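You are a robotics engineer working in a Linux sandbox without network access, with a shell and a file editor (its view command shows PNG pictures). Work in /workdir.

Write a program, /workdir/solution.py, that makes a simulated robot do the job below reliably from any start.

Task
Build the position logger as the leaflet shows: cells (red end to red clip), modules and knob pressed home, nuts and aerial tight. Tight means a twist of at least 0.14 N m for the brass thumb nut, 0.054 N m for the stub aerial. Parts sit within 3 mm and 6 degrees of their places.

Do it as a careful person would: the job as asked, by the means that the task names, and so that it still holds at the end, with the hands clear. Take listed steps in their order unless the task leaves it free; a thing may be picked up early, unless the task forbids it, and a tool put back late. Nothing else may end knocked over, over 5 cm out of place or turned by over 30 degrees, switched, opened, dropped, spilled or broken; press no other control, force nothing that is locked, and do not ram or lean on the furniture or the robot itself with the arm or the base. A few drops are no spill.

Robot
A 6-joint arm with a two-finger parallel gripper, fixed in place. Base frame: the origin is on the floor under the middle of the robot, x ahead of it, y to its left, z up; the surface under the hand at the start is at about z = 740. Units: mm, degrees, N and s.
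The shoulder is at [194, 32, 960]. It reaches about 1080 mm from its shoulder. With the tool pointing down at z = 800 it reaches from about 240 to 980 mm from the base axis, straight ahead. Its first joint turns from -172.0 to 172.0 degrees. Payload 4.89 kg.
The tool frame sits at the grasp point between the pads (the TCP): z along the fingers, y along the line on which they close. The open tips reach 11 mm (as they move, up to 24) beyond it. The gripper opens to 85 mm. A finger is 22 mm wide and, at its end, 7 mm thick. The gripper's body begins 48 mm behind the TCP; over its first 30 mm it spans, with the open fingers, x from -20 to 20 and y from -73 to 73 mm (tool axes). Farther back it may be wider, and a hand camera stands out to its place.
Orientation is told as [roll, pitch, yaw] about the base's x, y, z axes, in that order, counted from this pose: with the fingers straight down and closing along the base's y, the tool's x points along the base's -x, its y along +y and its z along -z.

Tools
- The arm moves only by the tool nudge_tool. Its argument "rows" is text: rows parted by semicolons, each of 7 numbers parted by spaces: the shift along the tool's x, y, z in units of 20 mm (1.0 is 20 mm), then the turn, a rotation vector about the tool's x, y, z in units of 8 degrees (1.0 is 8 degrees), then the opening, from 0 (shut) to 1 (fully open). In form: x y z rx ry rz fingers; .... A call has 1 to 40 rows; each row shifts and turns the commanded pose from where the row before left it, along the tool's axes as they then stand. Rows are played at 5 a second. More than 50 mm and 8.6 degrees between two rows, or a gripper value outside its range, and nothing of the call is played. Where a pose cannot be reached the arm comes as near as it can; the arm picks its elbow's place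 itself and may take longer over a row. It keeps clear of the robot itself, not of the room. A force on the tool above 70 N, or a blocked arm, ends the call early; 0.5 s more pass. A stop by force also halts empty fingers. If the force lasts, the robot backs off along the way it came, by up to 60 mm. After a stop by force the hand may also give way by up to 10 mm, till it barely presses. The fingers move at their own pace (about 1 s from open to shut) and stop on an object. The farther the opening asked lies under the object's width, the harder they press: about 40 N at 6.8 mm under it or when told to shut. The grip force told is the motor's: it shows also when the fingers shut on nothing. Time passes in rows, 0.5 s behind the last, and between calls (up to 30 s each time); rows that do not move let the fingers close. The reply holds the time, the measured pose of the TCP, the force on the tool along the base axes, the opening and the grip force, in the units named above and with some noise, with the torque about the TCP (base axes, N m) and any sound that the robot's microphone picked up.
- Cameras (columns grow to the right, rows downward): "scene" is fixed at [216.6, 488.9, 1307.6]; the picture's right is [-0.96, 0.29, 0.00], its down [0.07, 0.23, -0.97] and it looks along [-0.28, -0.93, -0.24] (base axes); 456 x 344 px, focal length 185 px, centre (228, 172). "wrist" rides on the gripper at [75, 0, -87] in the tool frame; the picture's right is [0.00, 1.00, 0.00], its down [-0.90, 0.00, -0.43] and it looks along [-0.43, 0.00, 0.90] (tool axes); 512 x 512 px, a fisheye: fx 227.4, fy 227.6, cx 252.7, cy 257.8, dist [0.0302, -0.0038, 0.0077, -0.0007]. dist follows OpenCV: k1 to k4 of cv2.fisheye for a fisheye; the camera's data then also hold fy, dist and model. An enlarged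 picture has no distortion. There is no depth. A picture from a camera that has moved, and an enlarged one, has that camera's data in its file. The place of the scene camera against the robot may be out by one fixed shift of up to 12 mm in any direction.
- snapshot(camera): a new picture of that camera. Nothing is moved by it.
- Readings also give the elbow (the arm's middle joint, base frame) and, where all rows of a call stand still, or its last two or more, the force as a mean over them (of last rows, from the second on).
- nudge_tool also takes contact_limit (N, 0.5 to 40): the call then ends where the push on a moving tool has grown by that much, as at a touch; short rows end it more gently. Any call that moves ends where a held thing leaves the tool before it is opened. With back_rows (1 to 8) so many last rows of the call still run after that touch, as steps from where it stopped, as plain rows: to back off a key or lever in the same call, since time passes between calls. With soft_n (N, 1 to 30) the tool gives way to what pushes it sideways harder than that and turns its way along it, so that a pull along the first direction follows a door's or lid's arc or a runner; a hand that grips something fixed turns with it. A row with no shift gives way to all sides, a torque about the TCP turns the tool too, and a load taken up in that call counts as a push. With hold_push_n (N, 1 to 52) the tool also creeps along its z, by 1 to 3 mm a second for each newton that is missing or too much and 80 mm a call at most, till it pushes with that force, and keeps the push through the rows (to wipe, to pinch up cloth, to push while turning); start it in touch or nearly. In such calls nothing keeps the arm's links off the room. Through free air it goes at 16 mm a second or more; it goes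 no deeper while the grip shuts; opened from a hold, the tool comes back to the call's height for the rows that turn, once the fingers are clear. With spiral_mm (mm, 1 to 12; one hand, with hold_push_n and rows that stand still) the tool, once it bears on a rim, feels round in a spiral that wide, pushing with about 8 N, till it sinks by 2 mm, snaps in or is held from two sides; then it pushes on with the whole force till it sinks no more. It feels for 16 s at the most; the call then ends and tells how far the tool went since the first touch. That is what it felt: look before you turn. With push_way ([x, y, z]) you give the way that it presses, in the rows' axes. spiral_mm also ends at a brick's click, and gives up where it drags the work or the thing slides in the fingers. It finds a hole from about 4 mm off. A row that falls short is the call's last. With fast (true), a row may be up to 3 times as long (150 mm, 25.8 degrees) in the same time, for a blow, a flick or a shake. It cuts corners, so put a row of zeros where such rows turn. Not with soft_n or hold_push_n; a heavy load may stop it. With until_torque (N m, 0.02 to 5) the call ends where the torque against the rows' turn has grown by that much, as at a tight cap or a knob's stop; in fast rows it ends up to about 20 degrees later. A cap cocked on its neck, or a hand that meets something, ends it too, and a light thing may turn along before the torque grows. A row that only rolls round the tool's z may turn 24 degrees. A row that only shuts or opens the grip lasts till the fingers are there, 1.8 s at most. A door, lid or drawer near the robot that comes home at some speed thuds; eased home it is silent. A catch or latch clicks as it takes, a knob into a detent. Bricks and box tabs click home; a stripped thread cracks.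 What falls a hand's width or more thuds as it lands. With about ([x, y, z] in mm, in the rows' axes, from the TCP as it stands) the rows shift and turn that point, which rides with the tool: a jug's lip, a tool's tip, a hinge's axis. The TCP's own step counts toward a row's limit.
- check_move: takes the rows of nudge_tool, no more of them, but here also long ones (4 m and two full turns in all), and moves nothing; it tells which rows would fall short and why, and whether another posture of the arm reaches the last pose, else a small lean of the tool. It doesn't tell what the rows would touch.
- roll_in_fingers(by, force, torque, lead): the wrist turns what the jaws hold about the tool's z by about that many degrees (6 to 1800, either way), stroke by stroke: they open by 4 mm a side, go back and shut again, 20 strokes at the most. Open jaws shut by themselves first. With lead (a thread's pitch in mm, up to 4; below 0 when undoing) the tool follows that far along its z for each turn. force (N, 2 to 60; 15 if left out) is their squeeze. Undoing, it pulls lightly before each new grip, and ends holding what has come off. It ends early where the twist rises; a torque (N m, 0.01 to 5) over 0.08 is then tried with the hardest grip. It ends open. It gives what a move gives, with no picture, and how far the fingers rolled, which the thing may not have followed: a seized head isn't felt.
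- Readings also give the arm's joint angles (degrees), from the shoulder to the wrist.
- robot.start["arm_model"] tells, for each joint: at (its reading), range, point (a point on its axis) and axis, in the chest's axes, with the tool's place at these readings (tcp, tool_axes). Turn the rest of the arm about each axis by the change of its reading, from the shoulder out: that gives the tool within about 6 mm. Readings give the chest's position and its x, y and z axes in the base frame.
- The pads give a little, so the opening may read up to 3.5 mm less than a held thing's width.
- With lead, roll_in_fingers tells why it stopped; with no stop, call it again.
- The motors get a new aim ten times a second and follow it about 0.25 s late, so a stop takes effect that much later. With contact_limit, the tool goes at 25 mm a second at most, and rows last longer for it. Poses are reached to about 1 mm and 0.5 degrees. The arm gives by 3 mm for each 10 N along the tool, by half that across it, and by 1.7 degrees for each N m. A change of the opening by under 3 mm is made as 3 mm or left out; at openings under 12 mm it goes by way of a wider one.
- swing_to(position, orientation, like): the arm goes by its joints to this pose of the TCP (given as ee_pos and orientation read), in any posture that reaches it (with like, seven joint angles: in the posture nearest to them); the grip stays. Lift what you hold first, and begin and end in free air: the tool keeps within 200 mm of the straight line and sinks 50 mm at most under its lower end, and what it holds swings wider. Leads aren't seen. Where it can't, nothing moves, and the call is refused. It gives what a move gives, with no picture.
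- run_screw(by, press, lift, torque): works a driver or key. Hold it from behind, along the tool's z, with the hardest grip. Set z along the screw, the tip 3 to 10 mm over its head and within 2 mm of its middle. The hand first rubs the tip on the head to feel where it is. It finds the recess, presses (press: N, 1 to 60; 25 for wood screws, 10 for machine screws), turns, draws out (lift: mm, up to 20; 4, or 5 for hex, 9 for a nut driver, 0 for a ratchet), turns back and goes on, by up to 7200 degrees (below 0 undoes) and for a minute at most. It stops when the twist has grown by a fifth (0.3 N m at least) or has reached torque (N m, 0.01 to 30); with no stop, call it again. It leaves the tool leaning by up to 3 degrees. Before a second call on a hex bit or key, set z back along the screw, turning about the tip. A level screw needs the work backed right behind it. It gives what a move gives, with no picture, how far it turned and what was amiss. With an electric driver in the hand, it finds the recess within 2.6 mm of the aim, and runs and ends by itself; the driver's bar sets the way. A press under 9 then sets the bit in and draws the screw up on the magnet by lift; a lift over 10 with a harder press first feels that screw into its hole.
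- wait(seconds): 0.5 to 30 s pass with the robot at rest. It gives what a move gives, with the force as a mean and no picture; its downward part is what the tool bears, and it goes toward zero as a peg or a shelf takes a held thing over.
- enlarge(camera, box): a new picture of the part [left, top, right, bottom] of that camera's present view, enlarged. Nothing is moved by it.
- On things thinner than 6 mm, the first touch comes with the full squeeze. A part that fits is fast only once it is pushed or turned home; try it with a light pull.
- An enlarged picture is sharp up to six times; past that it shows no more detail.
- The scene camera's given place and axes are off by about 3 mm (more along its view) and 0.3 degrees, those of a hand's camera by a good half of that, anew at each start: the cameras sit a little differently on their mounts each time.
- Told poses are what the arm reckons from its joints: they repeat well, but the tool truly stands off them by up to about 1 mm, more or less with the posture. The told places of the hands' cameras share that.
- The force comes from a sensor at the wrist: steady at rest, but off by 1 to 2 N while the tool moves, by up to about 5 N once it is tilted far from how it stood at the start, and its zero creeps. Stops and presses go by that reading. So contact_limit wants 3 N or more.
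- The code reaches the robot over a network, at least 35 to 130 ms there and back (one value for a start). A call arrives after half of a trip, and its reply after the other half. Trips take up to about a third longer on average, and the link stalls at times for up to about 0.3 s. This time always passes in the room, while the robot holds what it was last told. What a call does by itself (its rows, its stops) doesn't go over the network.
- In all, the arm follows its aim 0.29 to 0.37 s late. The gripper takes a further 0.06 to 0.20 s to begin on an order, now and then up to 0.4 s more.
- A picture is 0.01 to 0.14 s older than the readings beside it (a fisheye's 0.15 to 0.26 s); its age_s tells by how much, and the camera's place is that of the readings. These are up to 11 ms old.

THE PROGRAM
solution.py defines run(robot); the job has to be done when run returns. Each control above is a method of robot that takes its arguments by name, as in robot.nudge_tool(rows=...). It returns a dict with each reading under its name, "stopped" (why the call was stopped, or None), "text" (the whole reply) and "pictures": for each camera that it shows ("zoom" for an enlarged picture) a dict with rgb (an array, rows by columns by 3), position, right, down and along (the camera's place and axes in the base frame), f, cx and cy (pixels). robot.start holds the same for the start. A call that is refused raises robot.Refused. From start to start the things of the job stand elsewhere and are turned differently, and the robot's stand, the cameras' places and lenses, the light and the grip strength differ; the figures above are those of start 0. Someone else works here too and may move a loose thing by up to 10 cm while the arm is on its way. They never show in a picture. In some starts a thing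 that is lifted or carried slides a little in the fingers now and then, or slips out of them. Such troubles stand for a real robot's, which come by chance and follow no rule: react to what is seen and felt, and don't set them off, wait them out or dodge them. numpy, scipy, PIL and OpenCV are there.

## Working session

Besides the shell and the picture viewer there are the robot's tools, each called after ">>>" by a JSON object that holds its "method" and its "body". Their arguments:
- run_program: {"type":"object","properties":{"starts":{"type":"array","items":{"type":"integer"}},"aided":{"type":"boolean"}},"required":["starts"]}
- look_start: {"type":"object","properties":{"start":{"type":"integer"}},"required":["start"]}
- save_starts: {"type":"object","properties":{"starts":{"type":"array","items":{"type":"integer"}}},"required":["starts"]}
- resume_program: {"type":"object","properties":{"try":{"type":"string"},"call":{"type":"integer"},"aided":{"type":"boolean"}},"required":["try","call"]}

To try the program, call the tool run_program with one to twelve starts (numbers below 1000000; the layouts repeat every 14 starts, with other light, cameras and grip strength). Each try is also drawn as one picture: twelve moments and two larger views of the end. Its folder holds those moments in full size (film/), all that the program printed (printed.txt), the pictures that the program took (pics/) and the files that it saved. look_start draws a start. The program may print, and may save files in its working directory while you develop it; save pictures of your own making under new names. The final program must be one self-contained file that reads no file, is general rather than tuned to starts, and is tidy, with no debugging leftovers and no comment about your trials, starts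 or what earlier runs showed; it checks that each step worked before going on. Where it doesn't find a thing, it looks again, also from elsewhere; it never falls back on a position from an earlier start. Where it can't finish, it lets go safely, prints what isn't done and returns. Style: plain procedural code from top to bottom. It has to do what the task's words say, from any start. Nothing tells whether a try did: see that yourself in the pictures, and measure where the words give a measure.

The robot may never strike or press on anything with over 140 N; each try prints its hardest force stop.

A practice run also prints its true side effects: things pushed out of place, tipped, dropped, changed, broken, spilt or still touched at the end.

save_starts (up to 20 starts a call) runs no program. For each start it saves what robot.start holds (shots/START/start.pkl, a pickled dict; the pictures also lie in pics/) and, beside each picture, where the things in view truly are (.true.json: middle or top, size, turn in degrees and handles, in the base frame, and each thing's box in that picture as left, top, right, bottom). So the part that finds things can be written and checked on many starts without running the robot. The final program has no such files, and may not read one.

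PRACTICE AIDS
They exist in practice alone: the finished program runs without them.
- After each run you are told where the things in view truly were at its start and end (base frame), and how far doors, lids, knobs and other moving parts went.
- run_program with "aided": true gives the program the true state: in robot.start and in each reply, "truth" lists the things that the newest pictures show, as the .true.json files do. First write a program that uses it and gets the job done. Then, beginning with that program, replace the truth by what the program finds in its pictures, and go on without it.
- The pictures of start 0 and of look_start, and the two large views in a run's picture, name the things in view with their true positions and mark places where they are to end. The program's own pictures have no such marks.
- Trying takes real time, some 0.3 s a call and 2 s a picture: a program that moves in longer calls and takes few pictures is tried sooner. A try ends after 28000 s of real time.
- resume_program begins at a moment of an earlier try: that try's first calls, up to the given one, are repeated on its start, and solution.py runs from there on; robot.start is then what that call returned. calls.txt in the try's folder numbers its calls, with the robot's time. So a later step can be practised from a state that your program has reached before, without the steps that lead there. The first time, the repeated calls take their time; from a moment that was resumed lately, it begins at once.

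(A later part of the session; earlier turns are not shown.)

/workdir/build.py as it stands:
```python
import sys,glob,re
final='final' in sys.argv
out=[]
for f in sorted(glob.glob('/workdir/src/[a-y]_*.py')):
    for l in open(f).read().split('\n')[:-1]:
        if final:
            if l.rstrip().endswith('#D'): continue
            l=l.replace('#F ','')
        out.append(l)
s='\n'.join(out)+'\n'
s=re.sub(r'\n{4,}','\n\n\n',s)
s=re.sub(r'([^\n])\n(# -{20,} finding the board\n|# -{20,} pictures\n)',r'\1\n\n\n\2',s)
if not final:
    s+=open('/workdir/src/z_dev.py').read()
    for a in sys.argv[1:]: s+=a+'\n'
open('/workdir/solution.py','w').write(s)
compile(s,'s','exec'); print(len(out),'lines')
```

>>> {"method": "run_program", "body": {"starts": [109,7,5057,5016,5019]}}

```text
start 109: the program ran to its end; ended at 49 s after 34 calls; force stops 0; side effects: none; picture: runs/030_start109/film.png
truly, at the start (base frame, mm): white pillar middle [368.0, -387.0, 762.0], turned -55.0 degrees; white pillar middle [346.0, -500.0, 762.0], turned 10.0 degrees; white pillar middle [406.0, -546.0, 762.0], turned -92.0 degrees; clear cover middle [495.0, -295.0, 774.0], turned 0.0 degrees; yellow lithium cell middle [434.0, -440.0, 759.0], turned -90.0 degrees; yellow lithium cell middle [388.0, -440.0, 759.0], turned 90.0 degrees; controller module middle [433.0, -849.0, 748.0], turned 22.0 degrees; compass module middle [672.0, -688.0, 747.0], turned 56.0 degrees; receiver module middle [383.0, -729.0, 758.0], turned -93.0 degrees; radio module middle [387.0, -803.0, 757.0], turned -22.0 degrees; charger module middle [321.0, -679.0, 747.0], turned 7.0 degrees; screen module middle [659.0, -757.0, 747.0], turned 176.0 degrees; encoder module middle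 [634.0, -807.0, 759.0], turned 107.0 degrees; brass thumb nut middle [439.0, -572.0, 757.0], turned 121.0 degrees; brass thumb nut middle [335.0, -568.0, 749.0], turned 76.0 degrees; brass thumb nut middle [400.0, -587.0, 757.0], turned 120.0 degrees
truly, at the end (base frame, mm): white pillar middle [368.0, -387.0, 762.0], turned -55.0 degrees; white pillar middle [346.0, -500.0, 762.0], turned 10.0 degrees; white pillar middle [406.0, -546.0, 762.0], turned -92.0 degrees; clear cover middle [495.0, -295.0, 774.0], turned 0.0 degrees; yellow lithium cell middle [434.0, -440.0, 759.0], turned -90.0 degrees; yellow lithium cell middle [388.0, -440.0, 759.0], turned 90.0 degrees; controller module middle [433.0, -849.0, 748.0], turned 22.0 degrees; compass module middle [672.0, -688.0, 747.0], turned 56.0 degrees; receiver module middle [383.0, -729.0, 758.0], turned -93.0 degrees; radio module middle [387.0, -803.0, 757.0], turned -22.0 degrees; charger module middle [321.0, -679.0, 747.0], turned 7.0 degrees; screen module middle [659.0, -757.0, 747.0], turned 176.0 degrees; encoder module middle [634.0, -807.0, 759.0], turned 107.0 degrees; brass thumb nut middle [439.0, -572.0, 757.0], turned 121.0 degrees; brass thumb nut middle [335.0, -568.0, 749.0], turned 76.0 degrees; brass thumb nut middle [400.0, -587.0, 757.0], turned 120.0 degrees
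Not done: cell, cell, radio, receiver, compass, controller, encoder, screen, charger, pillar, pillar, pillar, pillar, cover, nut, nut, nut, nut, aerial, knob

start 7: the program ran to its end; ended at 79 s after 41 calls; force stops 0; side effects: none; picture: runs/030_start7/film.png
truly, at the start (base frame, mm): white pillar middle [418.0, -602.0, 762.0], turned 14.0 degrees; white pillar middle [351.0, -587.0, 762.0], turned 78.0 degrees; clear cover middle [495.0, -295.0, 774.0], turned 0.0 degrees; yellow lithium cell middle [434.0, -440.0, 759.0], turned -90.0 degrees; yellow lithium cell middle [388.0, -440.0, 759.0], turned 90.0 degrees; controller module middle [574.0, -797.0, 758.0], turned -2.0 degrees; screen module middle [535.0, -755.0, 757.0], turned -90.0 degrees; encoder module middle [444.0, -843.0, 749.0], turned -99.0 degrees; brass thumb nut middle [383.0, -515.0, 757.0], turned -90.0 degrees; brass thumb nut middle [351.0, -427.0, 757.0], turned 98.0 degrees; brass thumb nut middle [383.0, -599.0, 757.0], turned -90.0 degrees; black knob middle [347.0, -749.0, 758.0], turned 156.0 degrees; stub aerial middle [377.0, -690.0, 779.0], turned -90.0 degrees
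truly, at the end (base frame, mm): white pillar middle [328.0, -505.0, 745.0], turned 90.0 degrees; white pillar middle [418.0, -602.0, 762.0], turned 14.0 degrees; white pillar middle [351.0, -587.0, 762.0], turned 78.0 degrees; white pillar middle [568.0, -665.0, 762.0], turned 24.0 degrees; clear cover middle [495.0, -295.0, 774.0], turned 0.0 degrees; yellow lithium cell middle [434.0, -440.0, 759.0], turned -90.0 degrees; yellow lithium cell middle [388.0, -440.0, 759.0], turned 90.0 degrees; controller module middle [574.0, -797.0, 758.0], turned -2.0 degrees; compass module middle [576.0, -710.0, 757.0], turned 162.0 degrees; radio module middle [643.0, -833.0, 747.0], turned -135.0 degrees; charger module middle [507.0, -674.0, 757.0], turned 83.0 degrees; screen module middle [535.0, -755.0, 757.0], turned -90.0 degrees; encoder module middle [444.0, -843.0, 749.0], turned -99.0 degrees; brass thumb nut middle [383.0, -515.0, 757.0], turned -90.0 degrees; brass thumb nut middle [351.0, -427.0, 757.0], turned 98.0 degrees; brass thumb nut middle [383.0, -599.0, 757.0], turned -90.0 degrees
Not done: cell, cell, radio, receiver, compass, controller, encoder, screen, charger, pillar, pillar, pillar, pillar, cover, nut, nut, nut, nut, aerial, knob

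start 5057: the program ran to its end; ended at 60 s after 37 calls; force stops 0; side effects: none; picture: runs/030_start5057/film.png
truly, at the start (base frame, mm): white pillar middle [339.0, -157.0, 752.0], turned 11.0 degrees; white pillar middle [354.0, -116.0, 762.0], turned -19.0 degrees; white pillar middle [337.0, -243.0, 752.0], turned 117.0 degrees; clear cover middle [495.0, -95.0, 774.0], turned 0.0 degrees; yellow lithium cell middle [434.0, -240.0, 759.0], turned -90.0 degrees; yellow lithium cell middle [388.0, -240.0, 759.0], turned 90.0 degrees; controller module middle [571.0, -628.0, 748.0], turned 15.0 degrees; compass module middle [577.0, -445.0, 757.0], turned -136.0 degrees; receiver module middle [658.0, -489.0, 748.0], turned -124.0 degrees; radio module middle [579.0, -574.0, 757.0], turned -125.0 degrees; charger module middle [316.0, -425.0, 747.0], turned -1.0 degrees; screen module middle [655.0, -582.0, 747.0], turned 86.0 degrees; encoder module middle [463.0, -646.0, 749.0], turned -21.0 degrees; brass thumb nut middle [444.0, -323.0, 757.0], turned -62.0 degrees; brass thumb nut middle [325.0, -213.0, 750.0], turned 93.0 degrees; brass thumb nut middle [334.0, -327.0, 747.0], turned 139.0 degrees
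truly, at the end (base frame, mm): white pillar middle [339.0, -157.0, 752.0], turned 11.0 degrees; white pillar middle [354.0, -116.0, 762.0], turned -19.0 degrees; white pillar middle [337.0, -243.0, 752.0], turned 117.0 degrees; white pillar middle [592.0, -513.0, 762.0], turned 165.0 degrees; clear cover middle [495.0, -95.0, 774.0], turned 0.0 degrees; yellow lithium cell middle [434.0, -240.0, 759.0], turned -90.0 degrees; yellow lithium cell middle [388.0, -240.0, 759.0], turned 90.0 degrees; controller module middle [571.0, -628.0, 748.0], turned 15.0 degrees; compass module middle [577.0, -445.0, 757.0], turned -136.0 degrees; receiver module middle [658.0, -489.0, 748.0], turned -124.0 degrees; radio module middle [579.0, -574.0, 757.0], turned -125.0 degrees; charger module middle [316.0, -425.0, 747.0], turned -1.0 degrees; screen module middle [655.0, -582.0, 747.0], turned 86.0 degrees; encoder module middle [463.0, -646.0, 749.0], turned -21.0 degrees; brass thumb nut middle [444.0, -323.0, 757.0], turned -62.0 degrees; brass thumb nut middle [325.0, -213.0, 750.0], turned 93.0 degrees
Not done: cell, cell, radio, receiver, compass, controller, encoder, screen, charger, pillar, pillar, pillar, pillar, cover, nut, nut, nut, nut, aerial, knob

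start 5016: the program ran to its end; ended at 49 s after 34 calls; force stops 0; side effects: none; picture: runs/030_start5016/film.png
truly, at the start (base frame, mm): white pillar middle [328.0, -503.0, 745.0], turned -93.0 degrees; white pillar middle [364.0, -299.0, 762.0], turned 81.0 degrees; white pillar middle [454.0, -339.0, 762.0], turned -79.0 degrees; white pillar middle [357.0, -736.0, 762.0], turned 176.0 degrees; clear cover middle [495.0, -245.0, 774.0], turned 0.0 degrees; yellow lithium cell middle [434.0, -390.0, 759.0], turned -90.0 degrees; yellow lithium cell middle [388.0, -390.0, 759.0], turned 90.0 degrees; controller module middle [553.0, -789.0, 748.0], turned 24.0 degrees; compass module middle [694.0, -733.0, 747.0], turned -104.0 degrees; receiver module middle [355.0, -700.0, 758.0], turned 180.0 degrees; radio module middle [481.0, -745.0, 757.0], turned -119.0 degrees; charger module middle [333.0, -602.0, 747.0], turned -134.0 degrees; screen module middle [416.0, -762.0, 757.0], turned -53.0 degrees; encoder module middle [562.0, -709.0, 759.0], turned 49.0 degrees; brass thumb nut middle [448.0, -502.0, 757.0], turned -38.0 degrees; brass thumb nut middle [349.0, -376.0, 757.0], turned 74.0 degrees
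truly, at the end (base frame, mm): white pillar middle [328.0, -503.0, 745.0], turned -93.0 degrees; white pillar middle [364.0, -299.0, 762.0], turned 81.0 degrees; white pillar middle [454.0, -339.0, 762.0], turned -79.0 degrees; white pillar middle [357.0, -736.0, 762.0], turned 176.0 degrees; clear cover middle [495.0, -245.0, 774.0], turned 0.0 degrees; yellow lithium cell middle [434.0, -390.0, 759.0], turned -90.0 degrees; yellow lithium cell middle [388.0, -390.0, 759.0], turned 90.0 degrees; controller module middle [553.0, -789.0, 748.0], turned 24.0 degrees; compass module middle [694.0, -733.0, 747.0], turned -104.0 degrees; receiver module middle [355.0, -700.0, 758.0], turned 180.0 degrees; radio module middle [481.0, -745.0, 757.0], turned -119.0 degrees; charger module middle [333.0, -602.0, 747.0], turned -134.0 degrees; screen module middle [416.0, -762.0, 757.0], turned -53.0 degrees; encoder module middle [562.0, -709.0, 759.0], turned 49.0 degrees; brass thumb nut middle [448.0, -502.0, 757.0], turned -38.0 degrees; brass thumb nut middle [349.0, -376.0, 757.0], turned 74.0 degrees
Not done: cell, cell, radio, receiver, compass, controller, encoder, screen, charger, pillar, pillar, pillar, pillar, cover, nut, nut, nut, nut, aerial, knob

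start 5019: the program ran to its end; ended at 50 s after 34 calls; force stops 0; side effects: none; picture: runs/030_start5019/film.png
truly, at the start (base frame, mm): white pillar middle [328.0, -505.0, 745.0], turned 90.0 degrees; white pillar middle [418.0, -602.0, 762.0], turned 14.0 degrees; white pillar middle [351.0, -587.0, 762.0], turned 78.0 degrees; clear cover middle [495.0, -295.0, 774.0], turned 0.0 degrees; yellow lithium cell middle [434.0, -440.0, 759.0], turned -90.0 degrees; yellow lithium cell middle [388.0, -440.0, 759.0], turned 90.0 degrees; controller module middle [574.0, -797.0, 758.0], turned -2.0 degrees; receiver module middle [634.0, -654.0, 758.0], turned -58.0 degrees; radio module middle [643.0, -833.0, 747.0], turned -135.0 degrees; screen module middle [535.0, -755.0, 757.0], turned -90.0 degrees; encoder module middle [444.0, -844.0, 749.0], turned -99.0 degrees; brass thumb nut middle [383.0, -515.0, 757.0], turned -90.0 degrees; brass thumb nut middle [351.0, -427.0, 757.0], turned 98.0 degrees; brass thumb nut middle [383.0, -599.0, 757.0], turned -90.0 degrees; black knob middle [347.0, -749.0, 758.0], turned 156.0 degrees; stub aerial middle [377.0, -690.0, 779.0], turned -90.0 degrees
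truly, at the end (base frame, mm): white pillar middle [328.0, -505.0, 745.0], turned 90.0 degrees; white pillar middle [418.0, -602.0, 762.0], turned 14.0 degrees; white pillar middle [351.0, -587.0, 762.0], turned 78.0 degrees; white pillar middle [568.0, -665.0, 762.0], turned 24.0 degrees; clear cover middle [495.0, -295.0, 774.0], turned 0.0 degrees; yellow lithium cell middle [434.0, -440.0, 759.0], turned -90.0 degrees; yellow lithium cell middle [388.0, -440.0, 759.0], turned 90.0 degrees; controller module middle [574.0, -797.0, 758.0], turned -2.0 degrees; compass module middle [576.0, -710.0, 757.0], turned 162.0 degrees; receiver module middle [634.0, -654.0, 758.0], turned -58.0 degrees; radio module middle [643.0, -833.0, 747.0], turned -135.0 degrees; charger module middle [507.0, -674.0, 757.0], turned 83.0 degrees; screen module middle [535.0, -755.0, 757.0], turned -90.0 degrees; encoder module middle [444.0, -844.0, 749.0], turned -99.0 degrees; brass thumb nut middle [383.0, -515.0, 757.0], turned -90.0 degrees; brass thumb nut middle [351.0, -427.0, 757.0], turned 98.0 degrees
Not done: cell, cell, radio, receiver, compass, controller, encoder, screen, charger, pillar, pillar, pillar, pillar, cover, nut, nut, nut, nut, aerial, knob
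```

```bash
cd /workdir && for s in 109 7 5057 5016 5019; do echo == $s; cat runs/030_start$s/out.txt; cat runs/030_start$s/printed.txt | head -3 | cut -c1-120; done
```

```text
== 109
1 0s sighting wrist 0.26 892.00 -1052.00 
2 0s sighting scene 0.74 550.00 -518.00 
5 7s board 0.79 547.00 -509.00 270 
29 39s board 0.77 [ 549.34 -510.41    0.72  269.98] [ 1.46  0.88 -0.44  0.12  0.13  0.23] 
29 39s STEP 0 cell real 36 
34 48s END 0 
Not done: cell, cell, radio, receiver, compass, controller, encoder, screen, charger, pillar, pillar, pillar, pillar, co
== 7
1 0s sighting wrist 0.34 538.00 -512.00 
2 0s sighting scene 0.54 556.00 -542.00 
5 14s sighting wrist 0.22 -104.00 -974.00 
8 25s sighting wrist 0.67 544.00 -512.00 
12 36s board 0.80 550.00 -509.00 270 
36 69s board 0.76 [ 549.88 -510.2    -0.34  270.04] [ 0.52 -1.42 -2.93  0.43  0.3   0.03] 
36 69s STEP 0 cell real 55 
41 79s END 0 
Not done: cell, cell, radio, receiver, compass, controller, encoder, screen, charger, pillar, pillar, pillar, pillar, co
== 5057
1 0s sighting wrist 0.45 400.00 -992.00 
2 0s sighting scene 0.53 550.00 -320.00 
5 13s sighting wrist 0.61 550.00 -314.00 
8 20s board 0.77 553.00 -308.00 270 
32 51s board 0.77 [ 551.46 -309.76   -0.24  270.03] [-0.79 -2.3  -2.3   0.22  0.14 -0.03] 
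32 51s STEP 0 cell real 40 
37 60s END 0 
Not done: cell, cell, radio, receiver, compass, controller, encoder, screen, charger, pillar, pillar, pillar, pillar, co
== 5016
1 0s sighting wrist 0.41 394.00 -1100.00 
2 0s sighting scene 0.66 550.00 -452.00 
5 7s board 0.77 550.00 -458.00 270 
29 40s board 0.78 [ 550.08 -460.01   -0.18  270.01] [-1.   -0.02 -3.86  0.06  0.05 -0.21] 
29 40s STEP 0 cell real 36 
34 49s END 0 
Not done: cell, cell, radio, receiver, compass, controller, encoder, screen, charger, pillar, pillar, pillar, pillar, co
== 5019
1 0s sighting wrist 0.29 922.00 -1100.00 
2 0s sighting scene 0.67 556.00 -500.00 
5 8s board 0.78 550.00 -509.00 270 
29 40s board 0.76 [ 549.34 -509.34   -0.49  269.99] [ 0.29 -1.08 -3.84  0.03  0.13  0.03] 
29 40s STEP 0 cell real 37 
34 50s END 0 
Not done: cell, cell, radio, receiver, compass, controller, encoder, screen, charger, pillar, pillar, pillar, pillar, co
```

```bash
cd /workdir; python build.py && python undefined.py; cp solution.py v/solution_031.py; rm -rf v/src_031; cp -r src v/src_031; free -m; df -h /workdir | tail -1
```

```text
1730 lines
undefined []
unused ['run']
logged unused locals {'Refused', 'self', 'start'}
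S never set set() S never read set()
               total        used        free      shared  buff/cache   available
Mem:            3984         410        3374          13         439        3574
Swap:              0           0           0
/dev/vda        252G  4.9G   77G   7% /
```

>>> {"method": "run_program", "body": {"starts": [101,109,100,105,107,110,112,113]}}

```text
start 101: the program ran to its end; ended at 2657 s after 1452 calls; force stops 0; side effects: none; picture: runs/031_start101/film.png
truly, at the start (base frame, mm): white pillar middle [339.0, -157.0, 752.0], turned 11.0 degrees; white pillar middle [354.0, -116.0, 762.0], turned -18.0 degrees; white pillar middle [337.0, -243.0, 752.0], turned 117.0 degrees; white pillar middle [592.0, -513.0, 762.0], turned 165.0 degrees; clear cover middle [495.0, -95.0, 774.0], turned 0.0 degrees; yellow lithium cell middle [434.0, -240.0, 759.0], turned -90.0 degrees; yellow lithium cell middle [388.0, -240.0, 759.0], turned 90.0 degrees; controller module middle [571.0, -628.0, 748.0], turned 15.0 degrees; compass module middle [577.0, -445.0, 757.0], turned -136.0 degrees; receiver module middle [658.0, -489.0, 748.0], turned -124.0 degrees; radio module middle [579.0, -574.0, 757.0], turned -125.0 degrees; charger module middle [316.0, -425.0, 747.0], turned -1.0 degrees; encoder module middle [463.0, -646.0, 749.0], turned -20.0 degrees; brass thumb nut middle [325.0, -213.0, 750.0], turned 93.0 degrees; brass thumb nut middle [334.0, -327.0, 747.0], turned 139.0 degrees; brass thumb nut middle [501.0, -501.0, 757.0], turned 106.0 degrees
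truly, at the end (base frame, mm): white pillar middle [489.0, -405.0, 772.0], turned 12.0 degrees; white pillar middle [491.0, -215.0, 772.0], turned 43.0 degrees; white pillar middle [611.0, -215.0, 772.0], turned -169.0 degrees; white pillar middle [610.0, -405.0, 772.0], turned -150.0 degrees; clear cover middle [550.0, -310.0, 796.0], turned -91.0 degrees; yellow lithium cell middle [596.0, -268.0, 771.0], turned -90.0 degrees; yellow lithium cell middle [596.0, -352.0, 771.0], turned -90.0 degrees; controller module middle [552.0, -252.0, 767.0], turned -90.0 degrees; compass module middle [552.0, -300.0, 766.0], turned -90.0 degrees; receiver module middle [552.0, -334.0, 768.0], turned -90.0 degrees; radio module middle [552.0, -371.0, 767.0], turned -90.0 degrees; charger module middle [505.0, -252.0, 767.0], turned -91.0 degrees; screen module middle [504.0, -302.0, 766.0], turned -90.0 degrees; encoder module middle [504.0, -355.0, 779.0], turned -90.0 degrees; brass thumb nut middle [611.0, -215.0, 793.0], turned -50.0 degrees; brass thumb nut middle [491.0, -214.0, 793.0], turned -34.0 degrees
The position logger is built.

start 109: the program ran to its end; ended at 2632 s after 1411 calls; force stops 0; side effects: none; picture: runs/031_start109/film.png
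truly, at the start (base frame, mm): white pillar middle [368.0, -387.0, 762.0], turned -55.0 degrees; white pillar middle [346.0, -500.0, 762.0], turned 10.0 degrees; white pillar middle [406.0, -546.0, 762.0], turned -92.0 degrees; clear cover middle [495.0, -295.0, 774.0], turned 0.0 degrees; yellow lithium cell middle [434.0, -440.0, 759.0], turned -90.0 degrees; yellow lithium cell middle [388.0, -440.0, 759.0], turned 90.0 degrees; controller module middle [433.0, -849.0, 748.0], turned 22.0 degrees; compass module middle [672.0, -688.0, 747.0], turned 56.0 degrees; receiver module middle [383.0, -729.0, 758.0], turned -93.0 degrees; radio module middle [387.0, -803.0, 757.0], turned -22.0 degrees; charger module middle [321.0, -679.0, 747.0], turned 7.0 degrees; screen module middle [659.0, -757.0, 747.0], turned 176.0 degrees; encoder module middle [634.0, -807.0, 759.0], turned 107.0 degrees; brass thumb nut middle [439.0, -572.0, 757.0], turned 121.0 degrees; brass thumb nut middle [335.0, -568.0, 749.0], turned 76.0 degrees; brass thumb nut middle [400.0, -587.0, 757.0], turned 120.0 degrees
truly, at the end (base frame, mm): white pillar middle [490.0, -415.0, 772.0], turned -11.0 degrees; white pillar middle [489.0, -605.0, 772.0], turned 71.0 degrees; white pillar middle [610.0, -416.0, 772.0], turned -63.0 degrees; white pillar middle [609.0, -605.0, 772.0], turned 2.0 degrees; clear cover middle [549.0, -510.0, 796.0], turned -90.0 degrees; yellow lithium cell middle [596.0, -468.0, 771.0], turned -90.0 degrees; yellow lithium cell middle [596.0, -552.0, 771.0], turned -90.0 degrees; controller module middle [552.0, -452.0, 767.0], turned -90.0 degrees; compass module middle [552.0, -500.0, 766.0], turned -90.0 degrees; receiver module middle [552.0, -534.0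, 768.0], turned -90.0 degrees; radio module middle [552.0, -571.0, 767.0], turned -90.0 degrees; charger module middle [504.0, -452.0, 767.0], turned -90.0 degrees; screen module middle [504.0, -502.0, 766.0], turned -91.0 degrees; encoder module middle [503.0, -555.0, 779.0], turned -90.0 degrees; brass thumb nut middle [610.0, -415.0, 793.0], turned 148.0 degrees; brass thumb nut middle [490.0, -415.0, 793.0], turned 131.0 degrees
Trying again: the aerial did not enter its seat
The position logger is built.

start 100: the program ran to its end; ended at 2056 s after 1363 calls; force stops 0; side effects: none; picture: runs/031_start100/film.png
truly, at the start (base frame, mm): white pillar middle [379.0, -469.0, 762.0], turned 83.0 degrees; white pillar middle [378.0, -440.0, 762.0], turned 37.0 degrees; white pillar middle [323.0, -401.0, 762.0], turned -145.0 degrees; white pillar middle [326.0, -628.0, 762.0], turned 180.0 degrees; clear cover middle [445.0, -195.0, 774.0], turned 0.0 degrees; yellow lithium cell middle [384.0, -340.0, 759.0], turned -90.0 degrees; yellow lithium cell middle [338.0, -340.0, 759.0], turned 90.0 degrees; compass module middle [464.0, -542.0, 757.0], turned 102.0 degrees; receiver module middle [284.0, -623.0, 748.0], turned 37.0 degrees; radio module middle [435.0, -732.0, 747.0], turned -134.0 degrees; brass thumb nut middle [275.0, -282.0, 750.0], turned -87.0 degrees; brass thumb nut middle [277.0, -432.0, 750.0], turned -89.0 degrees; brass thumb nut middle [318.0, -484.0, 757.0], turned -137.0 degrees; brass thumb nut middle [331.0, -741.0, 747.0], turned -91.0 degrees; black knob middle [267.0, -541.0, 748.0], turned -86.0 degrees; stub aerial middle [327.0, -590.0, 779.0], turned -90.0 degrees
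truly, at the end (base frame, mm): white pillar middle [559.0, -505.0, 772.0], turned 127.0 degrees; white pillar middle [560.0, -315.0, 772.0], turned 54.0 degrees; white pillar middle [439.0, -505.0, 772.0], turned -130.0 degrees; white pillar middle [440.0, -315.0, 772.0], turned -136.0 degrees; clear cover middle [500.0, -410.0, 796.0], turned -90.0 degrees; yellow lithium cell middle [545.0, -368.0, 771.0], turned -90.0 degrees; yellow lithium cell middle [545.0, -452.0, 771.0], turned -90.0 degrees; controller module middle [501.0, -352.0, 767.0], turned -90.0 degrees; compass module middle [501.0, -400.0, 766.0], turned -90.0 degrees; receiver module middle [501.0, -434.0, 768.0], turned -90.0 degrees; radio module middle [501.0, -471.0, 767.0], turned -89.0 degrees; charger module middle [454.0, -352.0, 767.0], turned -90.0 degrees; screen module middle [453.0, -402.0, 766.0], turned -90.0 degrees; encoder module middle [453.0, -455.0, 779.0], turned -90.0 degrees; brass thumb nut middle [275.0, -282.0, 750.0], turned -87.0 degrees; brass thumb nut middle [277.0, -432.0, 750.0], turned -89.0 degrees
Trying again: the arm finds no view of the place
Trying again: the arm finds no view of the place
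Trying again: the arm fell short
Trying again: the arm fell short
Trying again: the arm fell short
Trying again: the arm fell short
Trying again: the arm fell short
Trying again: the arm fell short
Trying again: the arm fell short
Trying again: the arm fell short
Trying again: the arm fell short
Trying again: the arm fell short
Not done: nut, nut, aerial, knob

start 105: the program ran to its end; ended at 2618 s after 1410 calls; force stops 0; side effects: none; picture: runs/031_start105/film.png
truly, at the start (base frame, mm): white pillar middle [328.0, -505.0, 745.0], turned 90.0 degrees; white pillar middle [418.0, -602.0, 762.0], turned 14.0 degrees; white pillar middle [351.0, -587.0, 762.0], turned 78.0 degrees; white pillar middle [568.0, -665.0, 762.0], turned 24.0 degrees; clear cover middle [495.0, -295.0, 774.0], turned 0.0 degrees; yellow lithium cell middle [434.0, -440.0, 759.0], turned -90.0 degrees; yellow lithium cell middle [388.0, -440.0, 759.0], turned 90.0 degrees; controller module middle [574.0, -797.0, 758.0], turned -2.0 degrees; compass module middle [576.0, -710.0, 757.0], turned 162.0 degrees; receiver module middle [634.0, -654.0, 758.0], turned -58.0 degrees; radio module middle [643.0, -833.0, 747.0], turned -135.0 degrees; charger module middle [507.0, -674.0, 757.0], turned 83.0 degrees; screen module middle [535.0, -755.0, 757.0], turned -90.0 degrees; brass thumb nut middle [383.0, -515.0, 757.0], turned -90.0 degrees; brass thumb nut middle [351.0, -427.0, 757.0], turned 98.0 degrees; brass thumb nut middle [383.0, -599.0, 757.0], turned -90.0 degrees
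truly, at the end (base frame, mm): white pillar middle [609.0, -604.0, 772.0], turned -91.0 degrees; white pillar middle [489.0, -604.0, 772.0], turned 119.0 degrees; white pillar middle [490.0, -414.0, 772.0], turned -160.0 degrees; white pillar middle [610.0, -414.0, 772.0], turned 38.0 degrees; clear cover middle [550.0, -510.0, 796.0], turned -90.0 degrees; yellow lithium cell middle [596.0, -468.0, 771.0], turned -90.0 degrees; yellow lithium cell middle [595.0, -552.0, 771.0], turned -90.0 degrees; controller module middle [552.0, -451.0, 767.0], turned -90.0 degrees; compass module middle [552.0, -500.0, 766.0], turned -90.0 degrees; receiver module middle [552.0, -534.0, 768.0], turned -90.0 degrees; radio module middle [551.0, -571.0, 767.0], turned -90.0 degrees; charger module middle [504.0, -452.0, 767.0], turned -90.0 degrees; screen module middle [504.0, -502.0, 766.0], turned -90.0 degrees; encoder module middle [503.0, -554.0, 779.0], turned -90.0 degrees; brass thumb nut middle [610.0, -415.0, 793.0], turned -49.0 degrees; brass thumb nut middle [489.0, -604.0, 793.0], turned 145.0 degrees
The position logger is built.

start 107: the program ran to its end; ended at 2617 s after 1552 calls; force stops 0; side effects: none; picture: runs/031_start107/film.png
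truly, at the start (base frame, mm): white pillar middle [505.0, -386.0, 762.0], turned -167.0 degrees; white pillar middle [519.0, -433.0, 762.0], turned -80.0 degrees; clear cover middle [595.0, -195.0, 774.0], turned 0.0 degrees; yellow lithium cell middle [534.0, -340.0, 759.0], turned -90.0 degrees; yellow lithium cell middle [450.0, -316.0, 759.0], turned 55.0 degrees; controller module middle [683.0, -754.0, 748.0], turned -107.0 degrees; compass module middle [416.0, -594.0, 747.0], turned 35.0 degrees; receiver module middle [562.0, -594.0, 758.0], turned -86.0 degrees; screen module middle [594.0, -685.0, 757.0], turned 102.0 degrees; encoder module middle [525.0, -666.0, 759.0], turned 93.0 degrees; brass thumb nut middle [430.0, -457.0, 749.0], turned 112.0 degrees; brass thumb nut middle [483.0, -457.0, 757.0], turned -90.0 degrees; brass thumb nut middle [540.0, -400.0, 757.0], turned -37.0 degrees; brass thumb nut middle [448.0, -521.0, 757.0], turned -117.0 degrees; black knob middle [447.0, -647.0, 758.0], turned -74.0 degrees; stub aerial middle [477.0, -590.0, 779.0], turned -90.0 degrees
truly, at the end (base frame, mm): white pillar middle [709.0, -506.0, 772.0], turned -108.0 degrees; white pillar middle [589.0, -505.0, 772.0], turned 115.0 degrees; white pillar middle [710.0, -315.0, 772.0], turned -13.0 degrees; white pillar middle [589.0, -315.0, 772.0], turned -132.0 degrees; clear cover middle [649.0, -411.0, 796.0], turned -90.0 degrees; yellow lithium cell middle [695.0, -368.0, 771.0], turned -90.0 degrees; yellow lithium cell middle [695.0, -452.0, 771.0], turned -90.0 degrees; controller module middle [652.0, -352.0, 767.0], turned -90.0 degrees; compass module middle [651.0, -400.0, 766.0], turned -90.0 degrees; receiver module middle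 [651.0, -434.0, 768.0], turned -90.0 degrees; radio module middle [651.0, -471.0, 767.0], turned -90.0 degrees; charger module middle [604.0, -352.0, 767.0], turned -91.0 degrees; screen module middle [603.0, -402.0, 767.0], turned -90.0 degrees; encoder module middle [603.0, -455.0, 779.0], turned -89.0 degrees; brass thumb nut middle [590.0, -315.0, 793.0], turned 71.0 degrees; brass thumb nut middle [709.0, -505.0, 793.0], turned -64.0 degrees
Trying again: the part left the fingers
Trying again: the part left the fingers
The position logger is built.

start 110: the program ran to its end; ended at 4565 s after 4430 calls; force stops 0; side effects: none; picture: runs/031_start110/film.png
truly, at the start (base frame, mm): white pillar middle [66.0, 709.0, 762.0], turned -145.0 degrees; white pillar middle [99.0, 643.0, 745.0], turned -45.0 degrees; white pillar middle [279.0, 557.0, 762.0], turned 3.0 degrees; clear cover middle [134.0, 849.0, 774.0], turned 45.0 degrees; yellow lithium cell middle [194.0, 703.0, 759.0], turned -45.0 degrees; yellow lithium cell middle [161.0, 670.0, 759.0], turned 135.0 degrees; controller module middle [481.0, 435.0, 752.0], turned -20.0 degrees; compass module middle [499.0, 734.0, 747.0], turned -145.0 degrees; receiver module middle [443.0, 638.0, 758.0], turned -17.0 degrees; radio module middle [577.0, 515.0, 747.0], turned -116.0 degrees; charger module middle [536.0, 676.0, 747.0], turned 159.0 degrees; screen module middle [454.0, 530.0, 757.0], turned -59.0 degrees; encoder module middle [423.0, 470.0, 759.0], turned -99.0 degrees; brass thumb nut middle [173.0, 604.0, 757.0], turned 57.0 degrees; brass thumb nut middle [129.0, 629.0, 749.0], turned -133.0 degrees; brass thumb nut middle [279.0, 650.0, 757.0], turned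 -126.0 degrees
truly, at the end (base frame, mm): white pillar middle [66.0, 709.0, 762.0], turned -145.0 degrees; white pillar middle [99.0, 643.0, 745.0], turned -45.0 degrees; white pillar middle [279.0, 557.0, 762.0], turned 3.0 degrees; white pillar middle [366.0, 417.0, 762.0], turned 72.0 degrees; clear cover middle [134.0, 849.0, 774.0], turned 45.0 degrees; yellow lithium cell middle [388.0, 739.0, 771.0], turned -45.0 degrees; yellow lithium cell middle [328.0, 798.0, 771.0], turned -45.0 degrees; controller module middle [479.0, 427.0, 747.0], turned -1.0 degrees; compass module middle [499.0, 734.0, 747.0], turned -145.0 degrees; receiver module middle [344.0, 721.0, 768.0], turned -45.0 degrees; radio module middle [370.0, 695.0, 767.0], turned -45.0 degrees; charger module middle [536.0, 676.0, 747.0], turned 159.0 degrees; screen module middle [454.0, 530.0, 757.0], turned -59.0 degrees; encoder module middle [423.0, 470.0, 759.0], turned -99.0 degrees; brass thumb nut middle [173.0, 604.0, 757.0], turned 58.0 degrees; brass thumb nut middle [129.0, 629.0, 749.0], turned -133.0 degrees
Trying again: no cell was found
Trying again: no compass was found
Trying again: no compass was found
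Trying again: no compass was found
Not done: compass, controller, encoder, screen, charger, pillar, pillar, pillar, pillar, cover, nut, nut, nut, nut, aerial, knob

start 112: the program ran to its end; ended at 2811 s after 1555 calls; force stops 0; side effects: none; picture: runs/031_start112/film.png
truly, at the start (base frame, mm): white pillar middle [459.0, -579.0, 762.0], turned 53.0 degrees; white pillar middle [406.0, -520.0, 762.0], turned 140.0 degrees; white pillar middle [347.0, -558.0, 762.0], turned -159.0 degrees; white pillar middle [469.0, -718.0, 762.0], turned -96.0 degrees; clear cover middle [495.0, -295.0, 774.0], turned 0.0 degrees; yellow lithium cell middle [434.0, -440.0, 759.0], turned -90.0 degrees; yellow lithium cell middle [366.0, -371.0, 759.0], turned -95.0 degrees; controller module middle [423.0, -850.0, 748.0], turned 93.0 degrees; compass module middle [590.0, -646.0, 757.0], turned 101.0 degrees; receiver module middle [509.0, -674.0, 758.0], turned -11.0 degrees; radio module middle [552.0, -815.0, 757.0], turned 127.0 degrees; charger module middle [636.0, -669.0, 757.0], turned -116.0 degrees; screen module middle [499.0, -764.0, 757.0], turned -149.0 degrees; encoder module middle [504.0, -842.0, 749.0], turned 17.0 degrees; brass thumb nut middle [351.0, -458.0, 757.0], turned 123.0 degrees; brass thumb nut middle [395.0, -485.0, 757.0], turned -178.0 degrees
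truly, at the end (base frame, mm): white pillar middle [610.0, -414.0, 772.0], turned 128.0 degrees; white pillar middle [610.0, -604.0, 772.0], turned -176.0 degrees; white pillar middle [490.0, -604.0, 772.0], turned -104.0 degrees; white pillar middle [491.0, -414.0, 772.0], turned -53.0 degrees; clear cover middle [550.0, -509.0, 796.0], turned -90.0 degrees; yellow lithium cell middle [596.0, -467.0, 771.0], turned -90.0 degrees; yellow lithium cell middle [596.0, -551.0, 771.0], turned -90.0 degrees; controller module middle [552.0, -451.0, 767.0], turned -90.0 degrees; compass module middle [552.0, -499.0, 766.0], turned -90.0 degrees; receiver module middle [552.0, -533.0, 768.0], turned -90.0 degrees; radio module middle [552.0, -570.0, 767.0], turned -90.0 degrees; charger module middle [504.0, -451.0, 767.0], turned -90.0 degrees; screen module middle [504.0, -501.0, 767.0], turned -90.0 degrees; encoder module middle [504.0, -555.0, 779.0], turned -90.0 degrees; brass thumb nut middle [490.0, -604.0, 793.0], turned -127.0 degrees; brass thumb nut middle [610.0, -414.0, 793.0], turned -153.0 degrees
Trying again: the fingers did not close on the part
Trying again: the fingers did not close on the part
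Trying again: the fingers did not close on the part
The position logger is built.

start 113: the program ran to its end; ended at 2934 s after 1508 calls; force stops 0; side effects: none; picture: runs/031_start113/film.png
truly, at the start (base frame, mm): white pillar middle [279.0, -507.0, 745.0], turned -88.0 degrees; white pillar middle [370.0, -507.0, 762.0], turned -54.0 degrees; white pillar middle [273.0, -692.0, 752.0], turned 109.0 degrees; clear cover middle [445.0, -245.0, 774.0], turned 0.0 degrees; yellow lithium cell middle [384.0, -390.0, 759.0], turned -90.0 degrees; yellow lithium cell middle [300.0, -359.0, 759.0], turned 86.0 degrees; controller module middle [409.0, -791.0, 748.0], turned 105.0 degrees; compass module middle [622.0, -685.0, 747.0], turned 168.0 degrees; receiver module middle [604.0, -598.0, 753.0], turned -64.0 degrees; radio module middle [489.0, -779.0, 747.0], turned 61.0 degrees; charger module middle [514.0, -611.0, 757.0], turned -124.0 degrees; screen module middle [419.0, -729.0, 757.0], turned -111.0 degrees; encoder module middle [546.0, -774.0, 754.0], turned -107.0 degrees; brass thumb nut middle [266.0, -539.0, 747.0], turned -45.0 degrees; brass thumb nut middle [276.0, -298.0, 750.0], turned -89.0 degrees; brass thumb nut middle [332.0, -456.0, 757.0], turned -79.0 degrees
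truly, at the end (base frame, mm): white pillar middle [439.0, -554.0, 772.0], turned 70.0 degrees; white pillar middle [559.0, -554.0, 772.0], turned -137.0 degrees; white pillar middle [560.0, -364.0, 772.0], turned 50.0 degrees; white pillar middle [440.0, -364.0, 772.0], turned -132.0 degrees; clear cover middle [499.0, -459.0, 796.0], turned -90.0 degrees; yellow lithium cell middle [546.0, -417.0, 771.0], turned -90.0 degrees; yellow lithium cell middle [545.0, -501.0, 771.0], turned -90.0 degrees; controller module middle [502.0, -401.0, 767.0], turned -90.0 degrees; compass module middle [502.0, -450.0, 766.0], turned -90.0 degrees; receiver module middle [501.0, -484.0, 768.0], turned -90.0 degrees; radio module middle [501.0, -521.0, 767.0], turned -90.0 degrees; charger module middle [454.0, -401.0, 767.0], turned -90.0 degrees; screen module middle [454.0, -451.0, 766.0], turned -91.0 degrees; encoder module middle [454.0, -505.0, 779.0], turned -90.0 degrees; brass thumb nut middle [439.0, -554.0, 793.0], turned -73.0 degrees; brass thumb nut middle [440.0, -364.0, 793.0], turned -122.0 degrees
Trying again: the arm finds no way there
The position logger is built.
```

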